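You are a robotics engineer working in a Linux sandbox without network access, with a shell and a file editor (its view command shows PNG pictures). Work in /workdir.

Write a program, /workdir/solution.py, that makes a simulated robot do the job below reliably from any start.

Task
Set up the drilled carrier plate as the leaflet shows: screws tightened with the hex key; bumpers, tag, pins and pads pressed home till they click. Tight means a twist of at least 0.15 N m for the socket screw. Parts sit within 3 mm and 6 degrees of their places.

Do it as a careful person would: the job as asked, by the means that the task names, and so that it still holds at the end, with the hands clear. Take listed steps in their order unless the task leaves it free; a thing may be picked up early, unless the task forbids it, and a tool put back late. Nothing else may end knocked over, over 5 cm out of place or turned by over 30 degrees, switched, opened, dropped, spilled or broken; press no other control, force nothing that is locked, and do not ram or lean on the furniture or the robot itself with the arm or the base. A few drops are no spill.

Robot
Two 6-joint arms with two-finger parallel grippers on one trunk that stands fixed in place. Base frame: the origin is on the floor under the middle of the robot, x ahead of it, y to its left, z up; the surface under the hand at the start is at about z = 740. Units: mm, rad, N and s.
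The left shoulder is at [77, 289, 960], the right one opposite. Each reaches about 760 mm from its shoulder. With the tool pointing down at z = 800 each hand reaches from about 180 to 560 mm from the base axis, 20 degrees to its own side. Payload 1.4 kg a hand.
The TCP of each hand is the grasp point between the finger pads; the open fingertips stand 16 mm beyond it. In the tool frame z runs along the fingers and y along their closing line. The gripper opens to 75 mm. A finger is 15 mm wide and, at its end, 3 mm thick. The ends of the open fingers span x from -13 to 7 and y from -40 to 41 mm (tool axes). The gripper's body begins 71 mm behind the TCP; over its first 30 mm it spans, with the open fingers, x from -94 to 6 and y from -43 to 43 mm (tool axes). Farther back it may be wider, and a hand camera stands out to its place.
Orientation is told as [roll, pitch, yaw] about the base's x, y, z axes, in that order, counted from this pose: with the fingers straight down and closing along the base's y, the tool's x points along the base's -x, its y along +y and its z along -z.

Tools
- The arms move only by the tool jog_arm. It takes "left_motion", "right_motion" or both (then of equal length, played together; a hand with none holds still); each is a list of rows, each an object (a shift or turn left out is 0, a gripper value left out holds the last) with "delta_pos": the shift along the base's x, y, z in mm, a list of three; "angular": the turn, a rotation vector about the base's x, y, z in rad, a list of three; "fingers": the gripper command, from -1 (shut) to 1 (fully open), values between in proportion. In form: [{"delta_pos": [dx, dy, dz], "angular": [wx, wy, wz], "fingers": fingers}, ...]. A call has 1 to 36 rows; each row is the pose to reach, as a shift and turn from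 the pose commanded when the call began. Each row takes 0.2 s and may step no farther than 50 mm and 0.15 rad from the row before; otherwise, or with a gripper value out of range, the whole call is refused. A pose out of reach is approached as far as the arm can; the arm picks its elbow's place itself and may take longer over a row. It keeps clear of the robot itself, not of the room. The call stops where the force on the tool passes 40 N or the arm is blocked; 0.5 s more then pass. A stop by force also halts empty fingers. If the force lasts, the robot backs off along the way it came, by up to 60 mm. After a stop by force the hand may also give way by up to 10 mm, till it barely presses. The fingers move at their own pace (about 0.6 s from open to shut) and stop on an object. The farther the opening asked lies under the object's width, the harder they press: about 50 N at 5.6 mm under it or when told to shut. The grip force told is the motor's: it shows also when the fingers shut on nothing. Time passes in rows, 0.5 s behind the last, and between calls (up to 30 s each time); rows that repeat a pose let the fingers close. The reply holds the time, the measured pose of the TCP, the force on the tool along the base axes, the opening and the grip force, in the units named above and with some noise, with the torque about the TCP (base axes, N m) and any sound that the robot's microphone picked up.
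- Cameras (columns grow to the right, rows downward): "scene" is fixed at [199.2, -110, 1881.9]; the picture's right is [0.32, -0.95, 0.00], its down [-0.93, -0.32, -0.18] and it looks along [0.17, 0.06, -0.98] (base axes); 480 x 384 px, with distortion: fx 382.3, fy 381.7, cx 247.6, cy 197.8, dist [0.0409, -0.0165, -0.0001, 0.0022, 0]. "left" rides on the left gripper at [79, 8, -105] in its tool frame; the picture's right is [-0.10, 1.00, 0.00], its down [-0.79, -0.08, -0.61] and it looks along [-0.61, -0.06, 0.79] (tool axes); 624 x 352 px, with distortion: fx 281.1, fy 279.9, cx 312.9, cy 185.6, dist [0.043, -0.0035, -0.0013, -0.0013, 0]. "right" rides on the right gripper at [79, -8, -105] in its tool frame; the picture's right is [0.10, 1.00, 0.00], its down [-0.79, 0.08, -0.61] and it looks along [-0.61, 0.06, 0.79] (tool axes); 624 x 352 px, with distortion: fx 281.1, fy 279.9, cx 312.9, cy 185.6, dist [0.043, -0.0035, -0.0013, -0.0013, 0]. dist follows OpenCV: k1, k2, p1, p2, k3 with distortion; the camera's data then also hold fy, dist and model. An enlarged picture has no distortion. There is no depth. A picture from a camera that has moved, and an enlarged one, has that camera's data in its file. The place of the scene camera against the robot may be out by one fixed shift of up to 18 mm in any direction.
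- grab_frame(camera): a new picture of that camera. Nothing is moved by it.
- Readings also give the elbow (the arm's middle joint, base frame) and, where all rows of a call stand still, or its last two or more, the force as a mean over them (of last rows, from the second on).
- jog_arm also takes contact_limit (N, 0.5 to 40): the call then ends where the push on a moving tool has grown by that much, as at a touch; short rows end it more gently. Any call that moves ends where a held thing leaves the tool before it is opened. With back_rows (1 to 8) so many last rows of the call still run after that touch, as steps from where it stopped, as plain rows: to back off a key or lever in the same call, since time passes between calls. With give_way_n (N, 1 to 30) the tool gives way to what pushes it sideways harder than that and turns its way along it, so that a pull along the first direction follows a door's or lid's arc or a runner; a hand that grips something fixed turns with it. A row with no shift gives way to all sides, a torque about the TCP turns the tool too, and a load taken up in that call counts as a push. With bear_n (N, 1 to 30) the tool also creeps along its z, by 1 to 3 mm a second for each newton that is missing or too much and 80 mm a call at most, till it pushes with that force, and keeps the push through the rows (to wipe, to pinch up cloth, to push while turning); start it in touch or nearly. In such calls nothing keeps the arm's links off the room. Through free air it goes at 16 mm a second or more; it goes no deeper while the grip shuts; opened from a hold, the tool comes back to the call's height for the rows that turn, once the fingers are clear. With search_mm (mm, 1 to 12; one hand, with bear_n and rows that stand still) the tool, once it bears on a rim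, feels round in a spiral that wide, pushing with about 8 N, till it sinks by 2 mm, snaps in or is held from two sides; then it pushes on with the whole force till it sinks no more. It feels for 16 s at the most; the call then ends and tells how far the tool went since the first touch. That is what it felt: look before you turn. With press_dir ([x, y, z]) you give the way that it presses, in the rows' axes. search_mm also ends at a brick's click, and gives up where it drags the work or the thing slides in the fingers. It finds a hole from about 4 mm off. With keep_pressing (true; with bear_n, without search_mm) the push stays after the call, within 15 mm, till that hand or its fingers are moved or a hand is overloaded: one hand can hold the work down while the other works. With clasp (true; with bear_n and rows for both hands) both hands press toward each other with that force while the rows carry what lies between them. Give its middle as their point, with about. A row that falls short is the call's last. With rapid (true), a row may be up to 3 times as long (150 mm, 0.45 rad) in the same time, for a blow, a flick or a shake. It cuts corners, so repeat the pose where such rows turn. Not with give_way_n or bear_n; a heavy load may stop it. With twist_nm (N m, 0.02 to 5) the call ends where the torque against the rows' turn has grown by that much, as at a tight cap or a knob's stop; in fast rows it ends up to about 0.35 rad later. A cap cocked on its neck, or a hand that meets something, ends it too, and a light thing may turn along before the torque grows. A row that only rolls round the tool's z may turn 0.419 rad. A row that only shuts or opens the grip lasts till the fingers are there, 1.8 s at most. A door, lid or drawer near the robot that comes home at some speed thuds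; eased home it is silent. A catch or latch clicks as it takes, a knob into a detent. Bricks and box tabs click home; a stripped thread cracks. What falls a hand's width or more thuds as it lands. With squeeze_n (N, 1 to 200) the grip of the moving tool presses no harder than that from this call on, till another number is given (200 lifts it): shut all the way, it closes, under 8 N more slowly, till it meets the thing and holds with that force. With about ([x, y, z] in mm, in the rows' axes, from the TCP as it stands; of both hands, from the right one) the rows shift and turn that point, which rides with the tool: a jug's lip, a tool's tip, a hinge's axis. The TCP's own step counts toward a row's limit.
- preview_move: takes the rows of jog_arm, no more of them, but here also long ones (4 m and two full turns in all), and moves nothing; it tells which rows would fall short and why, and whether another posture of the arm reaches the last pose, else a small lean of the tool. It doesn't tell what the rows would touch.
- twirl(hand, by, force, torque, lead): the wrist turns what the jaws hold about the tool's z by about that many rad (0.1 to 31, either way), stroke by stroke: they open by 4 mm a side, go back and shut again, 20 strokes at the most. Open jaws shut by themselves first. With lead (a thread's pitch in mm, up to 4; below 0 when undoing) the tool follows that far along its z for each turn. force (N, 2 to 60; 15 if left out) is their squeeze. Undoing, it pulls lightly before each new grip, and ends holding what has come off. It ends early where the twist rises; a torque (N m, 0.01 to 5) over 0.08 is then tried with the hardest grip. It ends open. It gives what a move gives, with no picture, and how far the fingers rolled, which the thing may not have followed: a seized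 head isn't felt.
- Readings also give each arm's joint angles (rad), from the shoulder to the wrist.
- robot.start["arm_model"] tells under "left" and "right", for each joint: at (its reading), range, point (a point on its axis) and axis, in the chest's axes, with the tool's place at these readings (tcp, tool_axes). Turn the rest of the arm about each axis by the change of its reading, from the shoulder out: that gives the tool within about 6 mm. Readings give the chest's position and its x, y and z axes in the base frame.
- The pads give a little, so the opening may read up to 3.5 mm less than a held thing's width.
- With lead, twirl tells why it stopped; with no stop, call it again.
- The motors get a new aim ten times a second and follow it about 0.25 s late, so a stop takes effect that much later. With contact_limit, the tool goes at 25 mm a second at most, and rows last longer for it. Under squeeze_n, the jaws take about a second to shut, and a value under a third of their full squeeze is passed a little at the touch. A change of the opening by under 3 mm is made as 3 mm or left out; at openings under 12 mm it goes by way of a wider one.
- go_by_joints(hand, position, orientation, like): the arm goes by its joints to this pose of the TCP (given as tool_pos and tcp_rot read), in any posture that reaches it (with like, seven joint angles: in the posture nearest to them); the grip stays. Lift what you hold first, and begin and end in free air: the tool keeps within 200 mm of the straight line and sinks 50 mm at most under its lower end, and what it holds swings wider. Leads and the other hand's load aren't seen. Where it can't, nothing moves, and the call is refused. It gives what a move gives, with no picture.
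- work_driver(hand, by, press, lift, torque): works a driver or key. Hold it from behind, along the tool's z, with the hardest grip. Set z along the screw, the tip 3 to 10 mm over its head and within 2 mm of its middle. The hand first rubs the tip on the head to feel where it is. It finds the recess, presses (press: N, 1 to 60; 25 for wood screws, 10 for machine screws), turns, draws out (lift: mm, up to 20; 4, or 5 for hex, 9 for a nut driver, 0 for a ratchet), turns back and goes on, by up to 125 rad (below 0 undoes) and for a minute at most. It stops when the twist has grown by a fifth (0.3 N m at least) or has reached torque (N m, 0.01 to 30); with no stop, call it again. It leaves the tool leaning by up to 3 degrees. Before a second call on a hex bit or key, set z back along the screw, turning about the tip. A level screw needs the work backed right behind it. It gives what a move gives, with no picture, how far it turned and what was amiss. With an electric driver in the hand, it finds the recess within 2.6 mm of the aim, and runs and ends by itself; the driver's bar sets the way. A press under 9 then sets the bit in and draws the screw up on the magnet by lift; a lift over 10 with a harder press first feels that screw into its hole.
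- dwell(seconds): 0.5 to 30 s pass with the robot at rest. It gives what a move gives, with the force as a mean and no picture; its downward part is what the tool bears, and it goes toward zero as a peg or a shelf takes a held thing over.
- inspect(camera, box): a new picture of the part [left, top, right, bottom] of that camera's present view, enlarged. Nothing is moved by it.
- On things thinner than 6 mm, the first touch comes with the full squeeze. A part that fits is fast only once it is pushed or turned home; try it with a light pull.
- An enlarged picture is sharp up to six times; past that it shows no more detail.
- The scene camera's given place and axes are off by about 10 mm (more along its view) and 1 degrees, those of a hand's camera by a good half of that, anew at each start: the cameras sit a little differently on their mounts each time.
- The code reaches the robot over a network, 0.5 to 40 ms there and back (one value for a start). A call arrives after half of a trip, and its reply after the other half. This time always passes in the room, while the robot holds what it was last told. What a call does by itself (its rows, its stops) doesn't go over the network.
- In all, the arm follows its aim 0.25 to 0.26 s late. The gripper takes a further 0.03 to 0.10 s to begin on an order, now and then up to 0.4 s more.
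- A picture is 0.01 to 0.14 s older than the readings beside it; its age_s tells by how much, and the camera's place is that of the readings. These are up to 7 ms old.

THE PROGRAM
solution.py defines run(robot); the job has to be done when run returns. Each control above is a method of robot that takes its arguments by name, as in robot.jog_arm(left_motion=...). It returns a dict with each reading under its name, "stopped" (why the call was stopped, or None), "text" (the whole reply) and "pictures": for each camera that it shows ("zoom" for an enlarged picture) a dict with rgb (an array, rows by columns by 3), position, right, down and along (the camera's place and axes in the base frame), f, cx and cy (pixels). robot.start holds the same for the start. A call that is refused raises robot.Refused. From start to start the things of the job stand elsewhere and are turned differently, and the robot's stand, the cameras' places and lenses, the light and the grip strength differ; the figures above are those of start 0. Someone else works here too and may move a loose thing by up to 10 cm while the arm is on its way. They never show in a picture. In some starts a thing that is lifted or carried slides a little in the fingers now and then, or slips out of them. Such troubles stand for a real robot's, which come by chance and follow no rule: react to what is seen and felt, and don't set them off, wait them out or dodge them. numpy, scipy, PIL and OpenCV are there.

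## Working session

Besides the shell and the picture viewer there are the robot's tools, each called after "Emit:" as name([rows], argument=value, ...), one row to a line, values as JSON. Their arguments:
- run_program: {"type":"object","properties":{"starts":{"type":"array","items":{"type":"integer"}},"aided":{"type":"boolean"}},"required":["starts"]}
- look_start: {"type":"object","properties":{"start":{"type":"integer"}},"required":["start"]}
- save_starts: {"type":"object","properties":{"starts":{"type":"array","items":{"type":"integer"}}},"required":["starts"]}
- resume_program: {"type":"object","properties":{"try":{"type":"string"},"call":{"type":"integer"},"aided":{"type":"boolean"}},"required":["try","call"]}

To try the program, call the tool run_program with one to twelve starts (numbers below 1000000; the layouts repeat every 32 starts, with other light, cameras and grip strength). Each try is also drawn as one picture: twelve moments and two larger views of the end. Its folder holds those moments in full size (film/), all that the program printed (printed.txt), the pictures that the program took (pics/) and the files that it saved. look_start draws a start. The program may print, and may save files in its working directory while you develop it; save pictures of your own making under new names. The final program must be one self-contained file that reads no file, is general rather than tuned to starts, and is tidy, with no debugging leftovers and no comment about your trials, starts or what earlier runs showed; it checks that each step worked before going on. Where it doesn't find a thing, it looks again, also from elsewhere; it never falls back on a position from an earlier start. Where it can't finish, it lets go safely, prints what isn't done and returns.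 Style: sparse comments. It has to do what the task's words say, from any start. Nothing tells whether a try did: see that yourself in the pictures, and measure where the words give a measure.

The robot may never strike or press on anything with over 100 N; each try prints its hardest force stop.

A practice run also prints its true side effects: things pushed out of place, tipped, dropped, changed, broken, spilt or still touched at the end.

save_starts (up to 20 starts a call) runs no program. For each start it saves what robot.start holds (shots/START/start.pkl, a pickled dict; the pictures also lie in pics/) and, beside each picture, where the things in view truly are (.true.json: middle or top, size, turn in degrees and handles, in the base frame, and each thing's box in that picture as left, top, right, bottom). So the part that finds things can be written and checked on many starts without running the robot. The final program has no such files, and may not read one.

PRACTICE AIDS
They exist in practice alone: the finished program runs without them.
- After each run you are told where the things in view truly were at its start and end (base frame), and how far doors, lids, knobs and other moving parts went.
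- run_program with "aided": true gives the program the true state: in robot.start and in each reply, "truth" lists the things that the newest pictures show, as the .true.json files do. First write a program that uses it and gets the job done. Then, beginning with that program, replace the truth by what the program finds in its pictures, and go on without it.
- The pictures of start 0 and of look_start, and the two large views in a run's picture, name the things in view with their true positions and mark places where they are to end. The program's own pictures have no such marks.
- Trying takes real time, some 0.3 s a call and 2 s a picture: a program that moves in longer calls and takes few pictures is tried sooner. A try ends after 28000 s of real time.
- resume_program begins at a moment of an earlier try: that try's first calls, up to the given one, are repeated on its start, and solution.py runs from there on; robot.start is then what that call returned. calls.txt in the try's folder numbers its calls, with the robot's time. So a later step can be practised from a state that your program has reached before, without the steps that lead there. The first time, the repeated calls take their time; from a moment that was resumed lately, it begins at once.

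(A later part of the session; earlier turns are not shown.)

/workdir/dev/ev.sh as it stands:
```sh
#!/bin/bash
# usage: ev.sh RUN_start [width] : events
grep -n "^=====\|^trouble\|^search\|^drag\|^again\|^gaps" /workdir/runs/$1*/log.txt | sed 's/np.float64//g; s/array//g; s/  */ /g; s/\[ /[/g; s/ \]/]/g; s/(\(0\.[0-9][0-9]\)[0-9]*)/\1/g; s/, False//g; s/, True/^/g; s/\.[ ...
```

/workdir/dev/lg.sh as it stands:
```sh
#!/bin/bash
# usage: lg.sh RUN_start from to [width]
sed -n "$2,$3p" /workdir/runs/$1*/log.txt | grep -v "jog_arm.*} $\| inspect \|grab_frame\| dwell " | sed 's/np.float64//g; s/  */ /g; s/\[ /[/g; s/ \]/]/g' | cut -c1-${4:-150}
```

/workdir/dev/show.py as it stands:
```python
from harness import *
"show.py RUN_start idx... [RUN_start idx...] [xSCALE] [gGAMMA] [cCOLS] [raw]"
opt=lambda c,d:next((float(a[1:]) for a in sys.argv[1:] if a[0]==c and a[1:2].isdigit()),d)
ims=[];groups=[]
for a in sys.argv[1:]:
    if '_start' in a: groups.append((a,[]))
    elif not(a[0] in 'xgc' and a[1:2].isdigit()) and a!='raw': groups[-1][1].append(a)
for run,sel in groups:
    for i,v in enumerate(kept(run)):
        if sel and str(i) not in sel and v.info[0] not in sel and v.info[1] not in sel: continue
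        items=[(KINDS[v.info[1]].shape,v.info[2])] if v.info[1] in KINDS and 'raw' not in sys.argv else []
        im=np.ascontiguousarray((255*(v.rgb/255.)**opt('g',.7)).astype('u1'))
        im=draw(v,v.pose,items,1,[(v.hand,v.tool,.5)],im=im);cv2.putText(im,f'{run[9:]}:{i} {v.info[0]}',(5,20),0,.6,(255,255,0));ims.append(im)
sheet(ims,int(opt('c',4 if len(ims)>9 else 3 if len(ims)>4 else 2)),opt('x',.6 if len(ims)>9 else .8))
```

View /workdir/v/a.png

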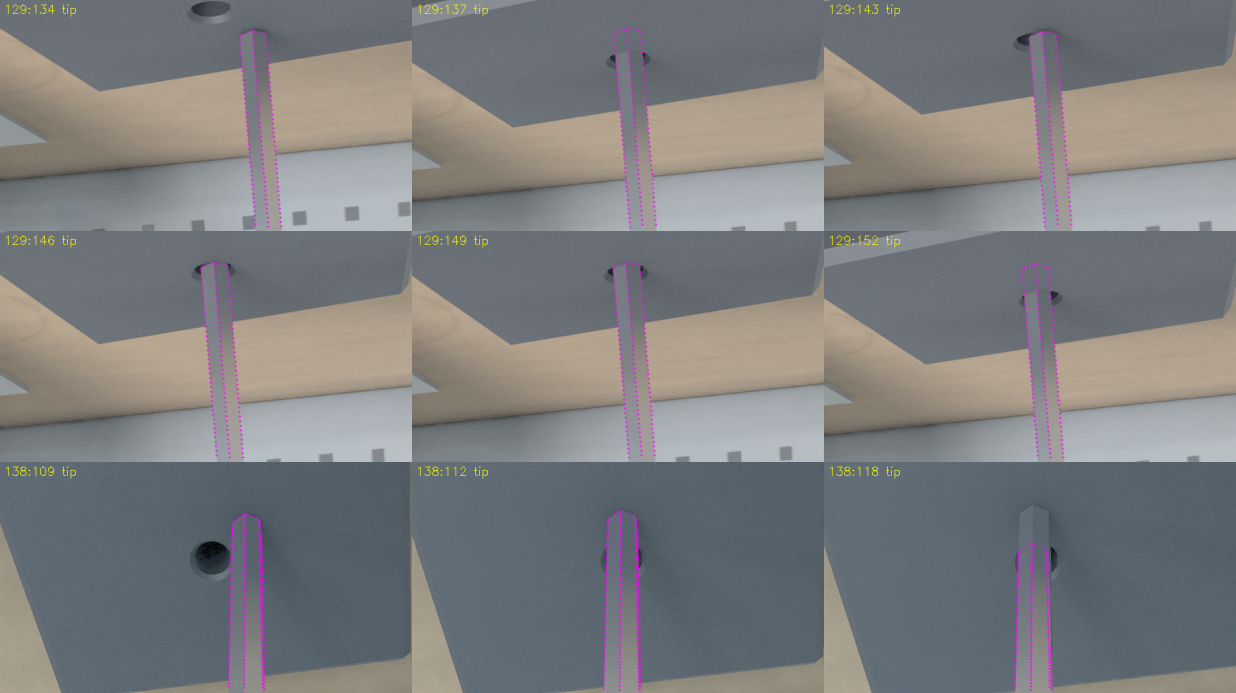

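```bash
cd /workdir/dev; export OMP_NUM_THREADS=1 OPENBLAS_NUM_THREADS=1; python show.py 030_start131 131 134 137 140 143 146 x0.66 c3 g0.5; for r in 139 148 137; do echo == $r; ./ev.sh 030_start$r 135 | sed -n '/hex key\|trouble/,$p' | grep -v "pad \[\|post \[\|pin \[" | head -32; done
```

```text
== 139
1343:search [539.7 19.44 778.] [] [(bumper, ([694, 6, 749.]), 0.94), (hex key, ([614, 17, 746.99]), 0.62)]
1348:trouble the bumper is not where it was
1360:search [694.43 6.52 750.] [] [(pad, ([711, -117, 746.78]), 0.89), (hex key, ([631, 35, 746.98]), 0.65), (bumper, ([712, 3, 748.97]
1371:drag bumper left [-24.87 -60.05 0.] 54.12 [-0.7 2.09 -1.28]
1373:dragged [-25.93 -42.31 -16.35]
1383:search [686.07 -39.43 750.] [] [(pad, ([711, -117, 746.78]), 0.89), (hex key, ([631, 35, 746.98]), 0.65), (bumper, ([699, -16, 753
1395:drag bumper left [-27.55 -66.52 0.] 48.47 [-2.64 2.88 -9.05]
1397:dragged [-32.83 -63.02 -10.86]
1407:search [667.03 -78. 750.] [] [(pad, ([711, -117, 746.78]), 0.89), (hex key, ([631, 35, 746.98]), 0.65), (bumper, ([699, -41, 754.]
1408:===== rough bumper [(right, 21, 55)] lean 0 102.25 t 1298.5
1417:trouble the bumper is not where it was
1428:search [697.94 -41.04 750.] [] [(pad, ([711, -117, 746.78]), 0.89), (hex key, ([631, 35, 746.98]), 0.65), (bumper, ([699, -39, 753
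1429:===== rough bumper [(right, 22, 55)] lean 0 102.44 t 1328.2
1438:trouble the bumper is not where it was
1448:search [697.02 -42.64 750.] [] [(pad, ([711, -117, 746.78]), 0.89), (hex key, ([631, 35, 746.98]), 0.65), (bumper, ([698, -38, 754
1449:===== rough bumper [(right, 21, 55)] lean 0 102.12 t 1355.2
1458:trouble the bumper is not where it was
1469:search [696.39 -41.66 750.] [] [(pad, ([711, -117, 746.78]), 0.89), (hex key, ([631, 35, 746.98]), 0.65), (bumper, ([699, -36, 753
1470:===== rough bumper [(right, 21, 55)] lean 0 102.44 t 1386.5
1479:trouble the bumper is not where it was
1489:search [696.48 -41.94 750.] [] [(pad, ([711, -117, 746.78]), 0.89), (hex key, ([631, 35, 746.98]), 0.65), (bumper, ([699, -39, 754
1491:===== tag tag [(left, 28, 0)] lean 0.0 1.26 t 1414.3
1553:===== corner 4 bumper [(right, 28, 0)] lean 0.0 0.11 t 1453.6
1612:===== corner 2 bumper [(right, 28, 30)] lean 30.0 1.72 t 1489.1
1724:===== corner 3 bumper [(right, 28, 38)] lean 38.0 3.38 t 1536.1
1822:===== rough bumper [(right, 22, 55)] lean 0 102.39 t 1591.1
1831:trouble the bumper is not where it was
1843:search [696.64 -39.12 750.] [] [(pad, ([711, -117, 746.78]), 0.89), (hex key, ([631, 35, 746.98]), 0.65), (bumper, ([703, -40, 748
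1844:===== corner 1 bumper [(right, 28, 55), (left, 28, 30)] lean 30.0 9.21 t 1628.7
1867:trouble the bumper is not where it was
1877:search [703.73 -36.74 750.] [] [(pad, ([711, -117, 746.78]), 0.89), (hex key, ([631, 35, 746.98]), 0.65), (bumper, ([696. , -42, 7
1878:===== rough bumper [(right, 19, 52)] lean 0 102.33 t 1662.0
== 148
876:trouble a straight move leaves the reach of the arm
1169:search [439.79 79.6 778.] [hex key] []
1269:trouble no hex key can be brought to its place
1320:===== the key block hex key [(right, 72, 34), (left^, 16, 55)] lean 0.06 7.7 t 1425.9
1325:trouble the hex key is not where it was
1336:search [442.72 109.05 778.] [hex key, black post] []
1427:trouble no hex key can be brought to its place
1472:trouble no hex key can be brought to its place
1517:trouble no hex key can be brought to its place
1520:===== tag tag [(left, 28, 0)] lean 0.0 1.06 t 1870.5
1628:===== corner 4 bumper [(right, 28, 0)] lean 0.0 0.08 t 1920.5
1690:===== corner 2 bumper [(right, 28, 30)] lean 30.0 1.36 t 1956.7
1751:===== corner 1 bumper [(left, 28, 15)] lean 15.0 0.87 t 1992.4
1882:===== corner 3 bumper [(right, 28, 38)] lean 38.0 2.75 t 2063.0
1900:===== corner 3 bumper [] lean 38.69 1.9 t 2077.8
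== 137
253:trouble stopped in row 6 (left hand): the held thing left the tool; the commanded pose is now the measured one
264:search [422.57 382.09 770.] [] [(hex key, ([505, 300, 795.06]), 0.83), (gold post, ([356, 503, 766.]), 0.61), (screw, ([483.7 , 505
289:===== right screw [(left, 7.8, 30), (right^, 13, 83)] lean 0.0 6.84 t 328.9
371:===== left screw [(left, 13, 38)] lean 45.0 5.9 t 384.1
578:gaps [6.5 5.93 5.36 4.63 4.02 3.37 2.78 2.06 1.41 0.71 0.18]
723:gaps [6.5 5.98 5.35 4.79 4.12 3.48 2.82 2.15 1.58 0.91 0.24]
750:trouble the hex key is not where it was
760:search [505.91 299.71 789.] [hex key] [(thin pin, ([360, 328, 795.9]), 0.52)]
847:trouble no hex key can be brought to its place
891:trouble no hex key can be brought to its place
921:===== the key block hex key [(left, 72, 15)] lean 14.95 1.01 t 1177.1
1214:===== tag tag [(right, 28, 27)] lean 15.0 2.7 t 1339.8
1278:===== corner 4 bumper [(right, 28, 15)] lean 15.0 0.61 t 1382.7
1338:===== corner 2 bumper [(right, 28, 15)] lean 15.0 0.73 t 1417.1
1396:===== corner 3 bumper [(right, 28, 30)] lean 30.0 1.59 t 1448.3
1537:===== corner 1 bumper [(right, 28, 38)] lean 38.0 3.13 t 1529.8
```

View /workdir/v/a.png

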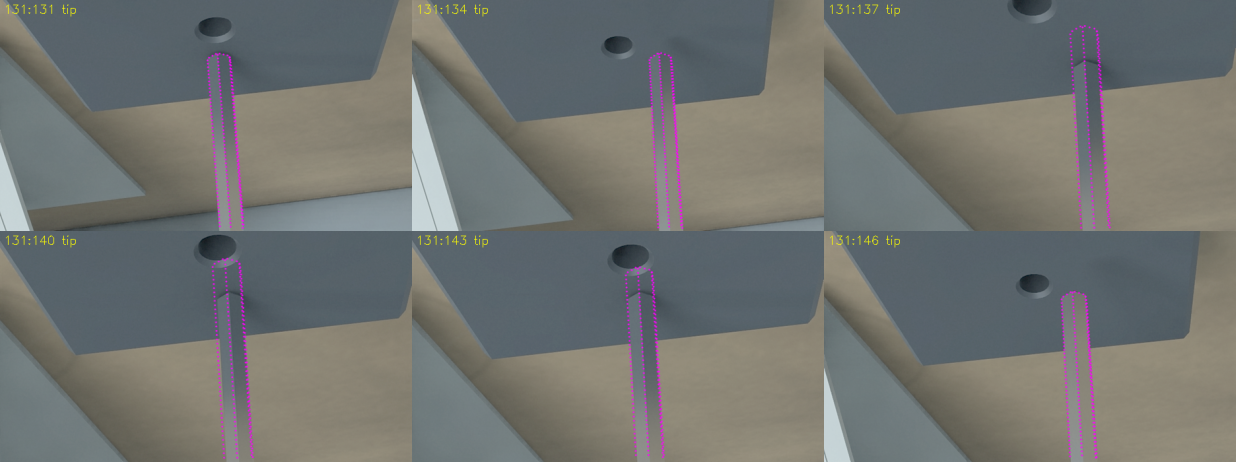

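```bash
cd /workdir/dev; export OMP_NUM_THREADS=1 OPENBLAS_NUM_THREADS=1; bash lg.sh 030_start137 744 930 230 | head -24; echo; bash lg.sh 030_start148 1140 1345 230 | head -32; echo; bash lg.sh 030_start139 1344 1420 150 | grep -v "^search"
```

```text
held up -0.34
[v66 examine]
examine hex key 0.03 -0.38 234 [0.13 1.85 0.06] [0.81 -1.22]
trouble the hex key is not where it was
doubtful [('hex key', array([507., 298., 795.]), (0.82), 0.3), ('hex key', array([509., 295., 791.]), (0.72), 0.22), ('hex key', array([509., 295., 791.]), (0.83), 0.22)]
search [505.91 299.71 789.] ['hex key'] [('thin pin', array([360.32, 328.14, 795.9]), (0.5287204398915213))]
doubtful [('hex key', array([507., 298., 795.]), (0.82), 0.29), ('hex key', array([509., 295., 791.]), (0.74), 0.21), ('hex key', array([507., 299., 795.]), (0.83), 0.34)]
doubtful [('hex key', array([509., 295., 791.]), (0.72), 0.21), ('hex key', array([507., 298., 795.]), (0.82), 0.29), ('hex key', array([507., 299., 795.]), (0.8), 0.34)]
doubtful [('hex key', array([510., 297., 791.]), (0.7), 0.21), ('hex key', array([507., 298., 795.]), (0.82), 0.32), ('hex key', array([507., 298., 795.]), (0.8), 0.32)]
doubtful []
doubtful [('hex key', array([504., 294., 791.]), (0.7), 0.26), ('hex key', array([504., 292., 795.]), (0.73), 0.34)]
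doubtful [('hex key', array([509., 296., 791.]), (0.71), 0.27), ('hex key', array([508., 297., 795.]), (0.78), 0.25), ('hex key', array([512., 296., 791.]), (0.6), 0.23), ('hex key', array([508., 297., 795.]), (0.77), 0.25)]
trouble no hex key can be brought to its place
doubtful []
doubtful [('hex key', array([508., 297., 795.]), (0.87), 0.31), ('hex key', array([504., 296., 795.]), (0.84), 0.33), ('hex key', array([510., 296., 791.]), (0.78), 0.22)]
doubtful [('hex key', array([508., 297., 795.]), (0.82), 0.33), ('hex key', array([504., 296., 795.]), (0.79), 0.32), ('hex key', array([509., 296., 791.]), (0.8), 0.24), ('hex key', array([508., 296., 791.]), (0.84), 0.26), ('hex
trouble no hex key can be brought to its place
doubtful []
doubtful [('hex key', array([506., 299., 791.]), (0.8), 0.25)]
===== the key block hex key [('left', False, 72, 15)] lean 14.95 1.01 t 1177.1
[v67 examine]
examine hex key 0.51 0.86 243 [0.19 -1.45 1.57] [1.26 -0.24]
[v68 examine]
examine hex key 0.48 0.68 242 [0.12 0.26 0.48] [1.2 -0.48]

[v144 examine]
examine hex key 0.61 0.82 236 [0.73 -0.74 0.51] [0.04 -0.44]
miss [-0.34 0.02 0.05 0.04 -0.05 0.04]
closed 71.1 72 56.7 [1. 0.01 2.9 -0.1 -0.12 -0.19]
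held hex key 0.81 75 [-1.06 0. -2.03 0.22 -0.01 -0.3]
[v145 held]
held hex key 0.73 86 [-0.33 0. 0.46 -0.05 0. 0.07]
[v146 held]
doubtful []
search [439.79 79.6 778.] ['hex key'] []
doubtful []
doubtful [('black post', array([296., 183., 776.]), (0.33), 0.51)]
doubtful [('black post', array([296., 182., 776.]), (0.5), 0.36)]
doubtful []
doubtful [('black post', array([296., 182., 776.]), (0.29), 0.47)]
doubtful [('black post', array([296., 182., 776.]), (0.32), 0.48)]
trouble no hex key can be brought to its place
doubtful []
doubtful []
doubtful []
===== the key block hex key [('right', False, 72, 34), ('left', True, 16, 55)] lean 0.06 7.7 t 1425.9
[v147 examine]
examine hex key 0.08 -0.7 142 [0.26 3.56 0.75] [32.74 46.85]
trouble the hex key is not where it was
doubtful []
search [442.72 109.05 778.] ['hex key', 'black post'] []

671 jog_arm 1180.4 w10.5 c100 {'left_motion': 24} heard: thud
[v180 examine]
examine bumper 0.19 0.35 107 [1.76 -6.83 1.06] [-0.03 -0.02]
trouble the bumper is not where it was
doubtful []
[v181 examine]
examine bumper 0.7 0.45 108 [-0.87 -1.06 -1.96] [-0.04 -0.16]
drag bumper left [-24.87 -60.05 0.] 54.12 [-0.7 2.09 -1.28]
dragged [-25.93 -42.31 -16.35]
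doubtful []
[v182 examine]
examine bumper 0.85 0.92 93 [0.28 1.19 -3.07] [42.36 38.58]
drag bumper left [-27.55 -66.52 0.] 48.47 [-2.64 2.88 -9.05]
dragged [-32.83 -63.02 -10.86]
doubtful []
===== rough bumper [('right', False, 21, 55)] lean 0 102.25 t 1298.5
[v183 examine]
examine bumper 0.8 0.81 68 [-1.58 0.18 -1.02] [-43.79 36.95]
[v184 examine]
examine bumper 0.86 -0.64 34 [0.24 0.38 -0.48] [-43.52 37.26]
trouble the bumper is not where it was
```

```bash
cd /workdir/dev; export OMP_NUM_THREADS=1 OPENBLAS_NUM_THREADS=1; bash lg.sh 030_start137 724 748 150;  python show.py 030_start137 64 65 66 030_start139 180 181 184 030_start148 146 147 030_start137 67 x0.66 c3 g0.6; grep -c "heard: thud" ../runs/030_*/log.txt | sed 's/.*start//' | tr '\n' ' '
```

```text
key left 17.93
[v64 examine]
examine hex key 0.56 0.86 243 [-0.72 -0.49 1.31] [0.63 -0.48]
[v65 examine]
examine hex key 0.63 0.85 251 [2.03 -1.59 -0.04] [0.89 -1.86]
miss [0.39 0.29 0.76 -0.09 -0. 0.21]
closed 17.2 72 53.8 [0.48 -0.01 -0.62 0.1 -0.01 0.06]
held up -0.34
[v66 examine]
129/log.txt:0 131/log.txt:0 133/log.txt:0 135/log.txt:0 137/log.txt:0 138/log.txt:0 139/log.txt:1 143/log.txt:0 144/log.txt:0 148/log.txt:0 152/log.txt:51 154/log.txt:0 
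```

View /workdir/v/a.png

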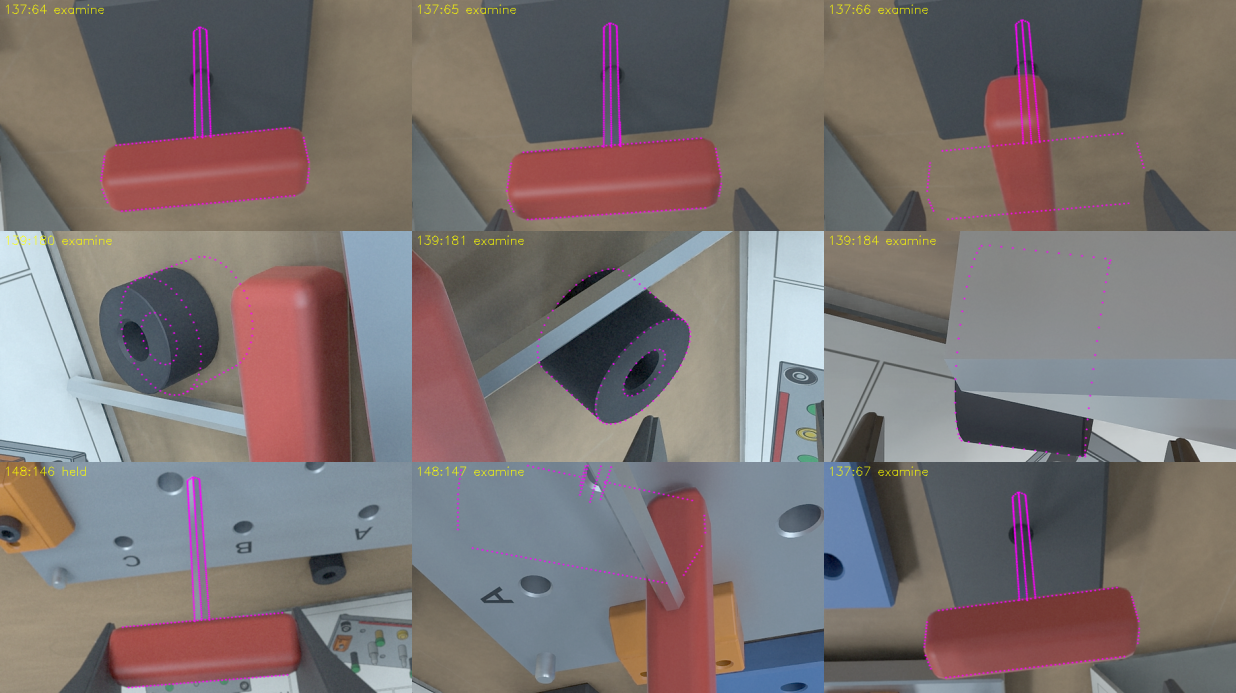

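```bash
cd /workdir; wc -l src/*; grep -n "^def \|^class \|^    def " src/f_world.py src/g_plan.py src/h_moves.py src/i_hands.py src/j_fit.py src/k_screws.py src/l_job.py
```

```text
    99 src/a_geom.py
   317 src/b_shapes.py
   187 src/c_vision.py
   338 src/d_arm.py
    73 src/e_plate.py
   264 src/f_world.py
   432 src/g_plan.py
   198 src/h_moves.py
   223 src/i_hands.py
   159 src/j_fit.py
   277 src/k_screws.py
   245 src/l_job.py
  2812 total
src/f_world.py:4:class Thing:
src/f_world.py:5:    def __init__(self, kind, pose, fill=1.0, edges=1.0):
src/f_world.py:10:    def middle(self):
src/f_world.py:14:def placed(kind, x):
src/f_world.py:20:def pose_of(kind, x):
src/f_world.py:25:class Guess:
src/f_world.py:26:    def __init__(self, kind, chosen, gain, area, x):
src/f_world.py:30:class Evidence:
src/f_world.py:33:    def __init__(self, world, views, colour, known):
src/f_world.py:46:    def read(self, i, P):
src/f_world.py:53:    def mean(self, P):
src/f_world.py:57:    def rate(self, kind, x, chosen):
src/f_world.py:70:    def near(self, point, most=9):
src/f_world.py:75:    def search(self, kind, x, spread, chosen, rounds=6, count=50):
src/f_world.py:88:    def explain(self, thing):
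src/f_world.py:93:class World:
src/f_world.py:96:    def __init__(self, plate, views):
src/f_world.py:108:    def grid(self, step):
src/f_world.py:112:    def all(self, *kinds):
src/f_world.py:115:    def floor(self, P):
src/f_world.py:122:    def inside(self, P):
src/f_world.py:127:    def over_hole(self, kind, point):
src/f_world.py:131:    def blind(self, view, colour, known):
src/f_world.py:143:    def blockers(self, *without):
src/f_world.py:149:    def refine(self, kind, pose, views, doubt, free=False):
src/f_world.py:156:    def find_fixture(self, views, kind):
src/f_world.py:170:    def guesses(self, evidence, kind, seed):
src/f_world.py:187:    def judge(self, evidence, guesses):
src/f_world.py:199:    def detect(self, views, kinds):
src/f_world.py:221:    def in_rack(self, views, kind):
src/f_world.py:237:    def clashes(self, thing):
src/f_world.py:242:    def coverage(self, view, P):
src/f_world.py:250:    def missing(self):
src/f_world.py:253:    def find_missing(self, views):
src/g_plan.py:5:class Room:
src/g_plan.py:10:    def __init__(self, world, *without):
src/g_plan.py:27:    def fill(self, top, hull, pose, carve=0):
src/g_plan.py:40:    def lack(self, tools, cloud, ease=0):
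src/g_plan.py:50:def make_hand_points():
src/g_plan.py:61:def hand_cloud(arm, width, loaded=False, stroke=0):
src/g_plan.py:75:def reach_cost(arm, tools):
src/g_plan.py:81:def pose_costs(arm, room, tools, widths, spare):
src/g_plan.py:110:def off_finger(P):
src/g_plan.py:114:class Leg:
src/g_plan.py:117:    def __init__(self, arm, grasp, width, cost, take=None, before=None, leave=None, aloft=False):
src/g_plan.py:121:    def chain(self):
src/g_plan.py:126:def grasps(kind):
src/g_plan.py:147:def spins(count):
src/g_plan.py:151:def stack(legs):
src/g_plan.py:155:def stances(arm, room, kind, pose, legs, spare, exact=False):
src/g_plan.py:173:def pickups(arms, room, kind, pose, before=None, leave=None, cost=0):
src/g_plan.py:183:def rough_pickup(world, arms, thing):
src/g_plan.py:214:def plan_drag(world, arms, thing):
src/g_plan.py:250:def setdowns(room, kind, pose, legs, overshoot=0):
src/g_plan.py:260:def resting_poses(world, room, kind, tilts):
src/g_plan.py:279:def relays(world, arms, room, kind, legs):
src/g_plan.py:285:def meetings(kind):
src/g_plan.py:292:def meeting_costs(arm, room, poses, legs):
src/g_plan.py:302:def handovers(arms, room, kind, legs, options):
src/g_plan.py:330:def hands_apart(first, taker, second, turn):
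src/g_plan.py:345:def sparse_cloud(arm, width):
src/g_plan.py:350:def plan_route(world, arms, thing, seats):
src/g_plan.py:373:class Seat:
src/g_plan.py:376:    def __init__(self, world, name, kind, x, y, z, entry, yaw=0.0, under=None):
src/g_plan.py:383:    def below(self):
src/g_plan.py:387:    def root(self):
src/g_plan.py:391:    def pose(self):
src/g_plan.py:395:class KeyStand(Seat):
src/g_plan.py:398:    def __init__(self, world, key):
src/g_plan.py:403:    def adapt(self, arm):
src/g_plan.py:416:    def root(self):
src/g_plan.py:420:def make_steps(world):
src/g_plan.py:422:    def hole(name, kind, depth):
src/h_moves.py:11:def parked(arm):
src/h_moves.py:15:def is_parked(arm):
src/h_moves.py:19:def perch(arm, room, cloud, M, extra):
src/h_moves.py:39:def hand_distance(tools, cloud, other):
src/h_moves.py:46:def free_path(arm, room, cloud, start, end, other=None):
src/h_moves.py:48:    def clear(a, b):
src/h_moves.py:69:class Worker:
src/h_moves.py:72:    def __init__(self, robot):
src/h_moves.py:77:    def other(self, arm):
src/h_moves.py:80:    def travel(self, arm, M, width=None, alone=True):
src/h_moves.py:89:    def park(self, arm):
src/h_moves.py:93:    def swing(self, arm, q, width=None):
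src/h_moves.py:98:    def calibration_poses(self, arm, plate):
src/h_moves.py:113:    def sweep(self, arm):
src/h_moves.py:130:    def survey(self):
src/h_moves.py:147:    def look_at(self, spot, earlier=(), enlarged=False):
src/h_moves.py:168:    def look_round(self, views, count):
src/h_moves.py:183:    def stock_take(self, views):
src/i_hands.py:8:class Gone(Trouble):
src/i_hands.py:11:    def __init__(self, thing):
src/i_hands.py:16:def widened(points, margin):
src/i_hands.py:20:def around(thing, pose, margin):
src/i_hands.py:24:def colour_fill(world, view, kind, pose):
src/i_hands.py:32:class Handler(Worker):
src/i_hands.py:33:    def opening(self, arm, room, tool, width):
src/i_hands.py:40:    def examine(self, arm, thing, doubt):
src/i_hands.py:57:    def grip(self, arm, thing, leg, tool, opening):
src/i_hands.py:70:    def let_go(self, arm, spare=8):
src/i_hands.py:74:    def take_hold(self, thing, leg):
src/i_hands.py:100:    def pick(self, thing, leg):
src/i_hands.py:104:    def fit_held(self, arm, views, doubt, others=()):
src/i_hands.py:131:    def find_tip(self, arm, view, doubt, least):
src/i_hands.py:148:    def check_grip(self, arm):
src/i_hands.py:154:    def hand_over(self, thing, leg):
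src/i_hands.py:186:    def aim(self, arm, pose, tool, rise=0.0):
src/i_hands.py:193:    def rise(self, arm, height=22):
src/i_hands.py:197:    def drag(self, thing, arm, tool, move):
src/i_hands.py:214:    def set_down(self, arm, pose, tool):
src/j_fit.py:8:class Astray(Trouble):
src/j_fit.py:12:class Balked(Trouble):
src/j_fit.py:16:class Fitter(Handler):
src/j_fit.py:17:    def align(self, arm, seat, views, doubt, hidden=()):
src/j_fit.py:29:    def sight(self, arm, seat, doubt):
src/j_fit.py:43:    def offset(self, arm, seat):
src/j_fit.py:46:    def push(self, arm, seat, tool, force):
src/j_fit.py:56:    def get_bearings(self, arm, seat):
src/j_fit.py:60:    def touch_down(self, arm, seat, tool, nudge):
src/j_fit.py:71:    def sinks(self, arm, seat, tool):
src/j_fit.py:84:    def enter(self, arm, seat, tool):
src/j_fit.py:107:    def press(self, arm, seat, tool):
src/j_fit.py:124:    def seen_height(self, arm, seat):
src/j_fit.py:140:    def confirm(self, seat, arm=None):
src/k_screws.py:8:def widest_turn(arm, room, pivot, grasp, cloud):
src/k_screws.py:18:def head_grasp(lean):
src/k_screws.py:24:def turning(arm, pivot, grasp, first, last, sink=0.0):
src/k_screws.py:30:def key_grasp(lean):
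src/k_screws.py:36:def key_tool(arm, seat, turn, place):
src/k_screws.py:40:def lookout(arm, room, seat, turn):
src/k_screws.py:52:def corner_angle(view, top):
src/k_screws.py:60:def socket(screw_seat):
src/k_screws.py:65:class Screwer(Fitter):
src/k_screws.py:66:    def screw_height(self, arm, seat, doubt):
src/k_screws.py:79:    def stroke(self, arm, screw, grasp, first, span):
src/k_screws.py:94:    def run_down(self, seat):
src/k_screws.py:122:    def take_key(self, key, seats):
src/k_screws.py:141:    def socket_angle(self, arm, seat):
src/k_screws.py:150:    def land_key(self, arm, seat, turn, aim, wiggle):
src/k_screws.py:166:    def peck(self, arm, seat, turn, rim, spread, wiggle=0.0):
src/k_screws.py:190:    def twist_on(self, arm):
src/k_screws.py:193:    def move_key(self, arm, seat, turn, place, press):
src/k_screws.py:201:    def turn_key(self, arm, seat, turn, last):
src/k_screws.py:217:    def draw_key(self, arm, seat, turn):
src/k_screws.py:229:    def tighten(self, arm, screw_seat):
src/k_screws.py:254:    def stand_key(self, arm, stand):
src/l_job.py:8:class Job(Screwer):
src/l_job.py:9:    def loose(self, *kinds):
src/l_job.py:12:    def holder(self):
src/l_job.py:15:    def is_late(self):
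src/l_job.py:18:    def search(self, spot):
src/l_job.py:34:    def find_again(self, thing):
src/l_job.py:40:    def find_plate_again(self):
src/l_job.py:52:    def recover(self, trouble):
src/l_job.py:79:    def persist(self, action, *arguments, tries=5):
src/l_job.py:93:    def put_aside(self, arm):
src/l_job.py:106:    def free_hands(self, keep=None):
src/l_job.py:111:    def follow_route(self, thing, legs):
src/l_job.py:125:    def neighbours(self, kind, pose, within):
src/l_job.py:130:    def has_room(self, seat):
src/l_job.py:133:    def clear_way(self, seat):
src/l_job.py:139:    def fetch(self, seats):
src/l_job.py:164:    def draw_near(self, thing, rather_slide):
src/l_job.py:179:    def fit_one(self, seats):
src/l_job.py:188:    def return_key(self, stand):
src/l_job.py:195:    def use_key(self, stand, seats):
src/l_job.py:205:    def tighten_screws(self, seats):
src/l_job.py:215:    def work(self):
src/l_job.py:228:    def run(self):
src/l_job.py:244:def run(robot):
```

```bash
cd /workdir; cat src/i_hands.py
```

```text
# ---------------------------------------------------------------- picking up, passing on and setting down

SQUEEZE = {BUMPER: 25, PAD: 25}


class Gone(Trouble):
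    """A thing is not where it was thought to be."""

    def __init__(self, thing):
        super().__init__(f'the {thing.kind.name} is not where it was')
        self.thing = thing


def widened(points, margin):
    return np.vstack([points + margin * e for e in (EX, -EX, EY, -EY)])


def around(thing, pose, margin):
    return widened(apply(pose, thing.kind.corners), margin)


def colour_fill(world, view, kind, pose):
    """From -1 to 1: how much of the thing's outline shows its colour."""
    middles, normals = kind.painted.skin
    facing = np.maximum(normals @ unit(apply(inv(pose), view.pose[:3, 3]) - kind.shape.middle), 0)
    votes = Evidence(world, [view], kind.colour, []).read(0, apply(pose, middles))
    return facing @ votes / (facing @ (votes != 0) + 0.1 * facing.sum())


class Handler(Worker):
    def opening(self, arm, room, tool, width):
        """The widest useful opening for which there is room."""
        for spare in (20, 14):
            if room.lack(tool[None], hand_cloud(arm, min(75, width + spare)), 1)[0] <= 0:
                return min(75, width + spare)
        return min(75, width + 9)

    def examine(self, arm, thing, doubt):
        """Measure a resting thing from close by; the arm's own height error is learnt with it."""
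        view, spot = arm.look(around(thing, thing.pose, 6 + 2 * doubt)), thing.kind.painted.middle
        old, upright = apply(thing.pose, spot), abs(thing.pose[2, 2]) > 0.98
        leaning = upright and thing.kind is KEY
        turns = [0.04 if leaning else 0.006, 0.006, 1e-3 if thing.kind.round and abs(thing.pose[2, 2]) > 0.999 else 0.03 * doubt]
        found = fit(thing.shape, thing.pose, [(view, view.pose)], [doubt, doubt, 0.5 * doubt, *turns],
                    frame(rz(heading(thing.pose[:3, 0])), old), self.world.blockers(thing), colour=thing.kind.colour)
        fill, middle = colour_fill(self.world, view, thing.kind, found.pose), apply(found.pose, spot)
        note('view', view, 'examine', thing.kind.name, found.pose)
        note('examine', thing.kind.name, found.score, fill, found.count, middle - old, np.degrees(found.pose[:2, 2]))
        if found.score < 0.3 and fill < 0.6 or fill < -0.1:
            raise Gone(thing)
        turn = rotvec(found.pose @ inv(thing.pose)) * (leaning, leaning, 1)
        thing.pose = frame(rot(turn), (*middle[:2], old[2])) @ shift(-old) @ thing.pose
        arm.local, thing.sure = shift(0, 0, old[2] - middle[2]) @ arm.local, True

    def grip(self, arm, thing, leg, tool, opening):
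        """Shut the fingers on the thing; the tool pose is the one that was aimed at."""
        arm.fingers(0, SQUEEZE.get(thing.kind, 200))
        miss = untwist(inv(arm.pose()) @ tool)
        note('closed', arm.width(), leg.width, self.link.reply[arm.name + '_finger_force'], miss * (1, 1, 1, 57, 57, 57))
        least, most = (4, leg.width + 6) if leg.rough else (leg.width - (7 if thing.kind in SQUEEZE else 4), leg.width + 2.5)
        if not least < arm.width() < most:
            arm.fingers(opening)
            return False
        arm.held, arm.span = thing, arm.width() + 2 if leg.rough else leg.width
        arm.grip = twist(miss * (1, 0, 1, 0, 1, 0)) @ (inv(leg.grasp) if leg.rough else inv(tool) @ thing.pose)
        return True

    def let_go(self, arm, spare=8):
        arm.held = None
        arm.fingers(min(75, arm.span + spare))

    def take_hold(self, thing, leg):
        """Come down on a resting thing, looking on the way, and grip it; returns the pose just above."""
        arm, grasp = leg.arm, inv(thing.pose) @ leg.take
        opening = self.opening(arm, Room(self.world, thing), leg.take, leg.width)
        way = perch(arm, Room(self.world), hand_cloud(arm, opening), leg.take, 0)
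        above = shift(way[min(2, len(way) - 1)][:3, 3] - leg.take[:3, 3])
        self.travel(arm, way[-1], opening)
        if len(way) > 9:
            arm.follow([arm.solve(M) for M in way[:6:-1]], step=20, rest=2)
        self.examine(arm, thing, 3.0)
        arm.line(above @ thing.pose @ grasp, step=12)
        for aside in (0, 0, 1.5, -1.5):
            self.examine(arm, thing, 1.2)
            arm.settle(above @ thing.pose @ grasp @ shift(0, aside, 0), 0.4 * (opening - leg.width), (0, 0, 10), 4)
            arm.line(thing.pose @ grasp @ shift(0, aside, 0), step=10)
            if (arm.pose() - thing.pose @ grasp)[2, 3] < 5:
                arm.settle(thing.pose @ grasp, 0.8, (0, 0, 10), 4)
                note('miss', untwist(inv(thing.pose @ grasp) @ arm.pose()) * (1, 1, 1, 57, 57, 57))
                if leg.width < 14 and thing.kind is SCREW and abs(thing.pose[2, 2]) < 0.5:
                    arm.line(shift(0, 0, -3 if leg.width < 9 else -1.5) @ thing.pose @ grasp, step=4, learn=0)
                if self.grip(arm, thing, leg, thing.pose @ grasp, opening):
                    return above @ thing.pose @ grasp
            note('held up', (arm.pose() - thing.pose @ grasp)[2, 3])
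            arm.line(above @ thing.pose @ grasp, step=10)
        raise Gone(thing)

    def pick(self, thing, leg):
        leg.arm.line(self.take_hold(thing, leg), step=10)
        self.check_grip(leg.arm)

    def fit_held(self, arm, views, doubt, others=()):
        """Measure how the thing sits in the fingers; it may have slid or swung in them, and rubber is squashed."""
        thing, view, pivot = arm.held, views[-1], views[-1].tool @ shift(0, 0, 8)
        narrow = min(1, (arm.width() + 1.1) / arm.span) if thing.kind is BUMPER else 1
        middle = shift(apply(arm.grip, thing.shape.middle))
        squash = inv(arm.grip) @ middle @ np.diag([narrow ** -0.2, narrow, 1, 1]) @ inv(middle) @ arm.grip

        def fit_from(pose, doubt):
            sigma = np.array([1, 0.4, 1, 0.008, 0.003 if arm.span > 66 else 0.04, 0.008]) * np.minimum(doubt, (9, 1.5, 9, 1.5, 9, 1.5))
            return fit(thing.kind.painted, pose, [(v, view.pose) for v in views], sigma, pivot,
                       lambda view: [(view.hand, view.tool, 0.8), *others], colour=thing.kind.colour)

        start = view.tool @ arm.grip @ squash
        found = fit_from(start, doubt)
        for doubtful, convincing, starts in ((0.58, 0.38, [shift(0, 0, -drop) @ start for drop in (0, 6, 12, 18)]),
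                                             (0.35, 0.5, [pivot @ frame(ry(a)) @ inv(pivot) @ start for a in np.linspace(-0.9, 0.9, 10)])):
            if found.score < doubtful:
                slid = fit_from(max((fit_from(pose, 3) for pose in starts), key=lambda f: f.score).pose, 1)
                note('slid', found.score, found.count, slid.score, slid.count)
                found = slid if slid.score > max(found.score + 0.05, convincing) and slid.count > 0.6 * found.count else found
        grip = inv(view.tool) @ found.pose @ np.linalg.inv(squash)
        note('held', thing.kind.name, found.score, found.count, untwist(shift(0, 0, -8) @ grip @ inv(arm.grip) @ shift(0, 0, 8)) * (1, 1, 1, 57, 57, 57))
        note('view', view, 'held', thing.kind.name, found.pose)
        if found.score > 0.33:
            arm.grip = twist(untwist(grip))
        return found.score > 0.33

    def find_tip(self, arm, view, doubt, least):
        """Measure how far the key's tip has swung about the handle."""
        pose = view.tool @ arm.grip
        handle = pose @ shift(KEY.painted.middle)

        def merit(found):
            uv = view.project(apply(inv(view.pose) @ found.pose, np.outer(np.arange(1, 11), EZ)))
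            black = COLOURS['black'].take(tones(view.sample(uv[:, None]), view.arm.wood)).mean()
            return found.score * min(1, found.count / 25) - 0.3 * black - 0.02 * gap(found.pose, pose)[0] / doubt

        found = max((fit(KEY_TIP, handle @ frame(ry(0.04 * step)) @ inv(handle) @ pose, [(view, view.pose)],
                         [0.01, 0.01, 0.01, 0.012, 0.025, 0.01], handle, colour='bright') for step in range(-int(doubt ** 2), int(doubt ** 2) + 1)), key=merit)
        note('tip', found.score, found.count, merit(found), apply(inv(pose), found.pose[:3, 3]))
        note('view', view, 'tip', 'hex key', found.pose)
        if merit(found) > least:
            arm.grip = inv(view.tool) @ found.pose

    def check_grip(self, arm):
        if arm.has_lost():
            raise Trouble(f'the {arm.held.kind.name} slipped out')
        if not self.fit_held(arm, [arm.look(around(arm.held, arm.pose() @ arm.grip, 8))], 1.5):
            self.fit_held(arm, [arm.look(around(arm.held, shift(0, 0, -10) @ arm.pose() @ arm.grip, 25))], 2.5)

    def hand_over(self, thing, leg):
        giver, taker, opening = leg.before.arm, leg.arm, min(75, leg.width + 12)
        self.travel(giver, leg.leave)
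        self.check_grip(giver)
        thing.pose = giver.pose() @ giver.grip
        spin = inv(thing.pose) @ leg.take @ inv(leg.grasp)
        grasp = frame(rz(np.arctan2(spin[1, 0] - spin[0, 1], spin[0, 0] + spin[1, 1]) * thing.kind.round)) @ leg.grasp
        self.travel(taker, thing.pose @ grasp @ shift(0, 0, -45), opening, alone=False)
        for doubt, back in ((3.0, 18), (1.2, 0)):
            thing.pose = giver.pose() @ giver.grip
            view = taker.look(around(thing, thing.pose, 6 + 2 * doubt))
            found = fit(thing.shape, thing.pose, [(view, view.pose)], [doubt] * 3 + [0.01 * doubt] * 3, shift(thing.middle()),
                        lambda view: [(view.hand, view.tool, 1), (giver.hand(), giver.pose(), 1.5)], colour=thing.kind.colour)
            note('view', view, 'offered', thing.kind.name, found.pose)
            note('offered', found.score, found.count, apply(found.pose, thing.shape.middle) - thing.middle(), 'apart', hand_distance([taker.pose()], hand_cloud(taker, opening), giver))
            if found.score > 0.3:
                taker.local = thing.pose @ inv(found.pose) @ taker.local
            taker.line(thing.pose @ grasp @ shift(0, 0, -back), step=10)
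        thing.pose = giver.pose() @ giver.grip
        taker.settle(thing.pose @ grasp, 0.8, (0, 0, 10), 4)
        note('miss', untwist(inv(thing.pose @ grasp) @ taker.pose()) * (1, 1, 1, 57, 57, 57))
        note('view', taker.look(), 'meeting', thing.kind.name, thing.pose)
        gripped = self.grip(taker, thing, leg, thing.pose @ grasp, opening)
        if gripped:
            self.let_go(giver, 10)
        free = giver if gripped else taker
        free.line(free.pose(free.goal) @ shift(0, 0, -45), step=12)
        self.park(free)
        if not gripped:
            raise Trouble(f'the other hand missed the {thing.kind.name}')
        self.check_grip(taker)

    def aim(self, arm, pose, tool, rise=0.0):
        """The tool pose, turned like the given one, that holds the part so far above the pose."""
        if arm.held.kind.round:
            spin = inv(pose) @ tool @ arm.grip
            pose = pose @ frame(rz(np.arctan2(spin[1, 0] - spin[0, 1], spin[0, 0] + spin[1, 1])))
        return shift(0, 0, rise) @ pose @ inv(arm.grip)

    def rise(self, arm, height=22):
        start = arm.pose(arm.goal)
        arm.line(perch(arm, Room(self.world, arm.held), hand_cloud(arm, arm.width(), True), start, 3)[:1 + round(height / 10)][-1], step=10)

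    def drag(self, thing, arm, tool, move):
        """Slide the thing along with the shut fingertips."""
        start = thing.middle()
        self.travel(arm, shift(0, 0, 20) @ tool, 30)
        self.examine(arm, thing, 3.0)
        tool = shift(thing.middle() - start) @ tool
        arm.fingers(0)
        arm.line(shift(0, 0, 5) @ tool, step=8)
        arm.settle(shift(0, 0, 5) @ tool, 1.0, (0, 0, 16), 4)
        press = 4 if apply(tool, 16 * EZ)[2] > apply(thing.pose, thing.kind.corners)[:, 2].max() else 1
        arm.line(tool, step=5, learn=0, press=press)
        note('drag', thing.kind.name, arm.name, move, np.degrees(angle(tool[:3, 2], -EZ)), (arm.pose() - tool)[:3, 3])
        arm.line(shift(move) @ tool, step=6, learn=0, press=press)
        note('dragged', (arm.pose() - tool)[:3, 3])
        thing.pose = shift((arm.pose() - tool)[:3, 3] * (1, 1, 0)) @ thing.pose
        arm.line(shift(0, 0, 25) @ arm.pose(), step=10, learn=0)

    def set_down(self, arm, pose, tool):
        thing = arm.held
        self.travel(arm, self.aim(arm, pose, tool, 20))
        self.check_grip(arm)
        pose = self.aim(arm, pose, tool) @ arm.grip
        arm.line(self.aim(arm, pose, tool, -3), step=5, learn=0)
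        miss = untwist(inv(shift(pose[:3, 3])) @ arm.pose() @ arm.grip @ inv(frame(pose[:3, :3])))
        thing.pose = frame(rz(miss[5]) @ pose[:3, :3], pose[:3, 3] + miss[:3] * (1, 1, 0))
        self.let_go(arm)
        self.rise(arm)
```

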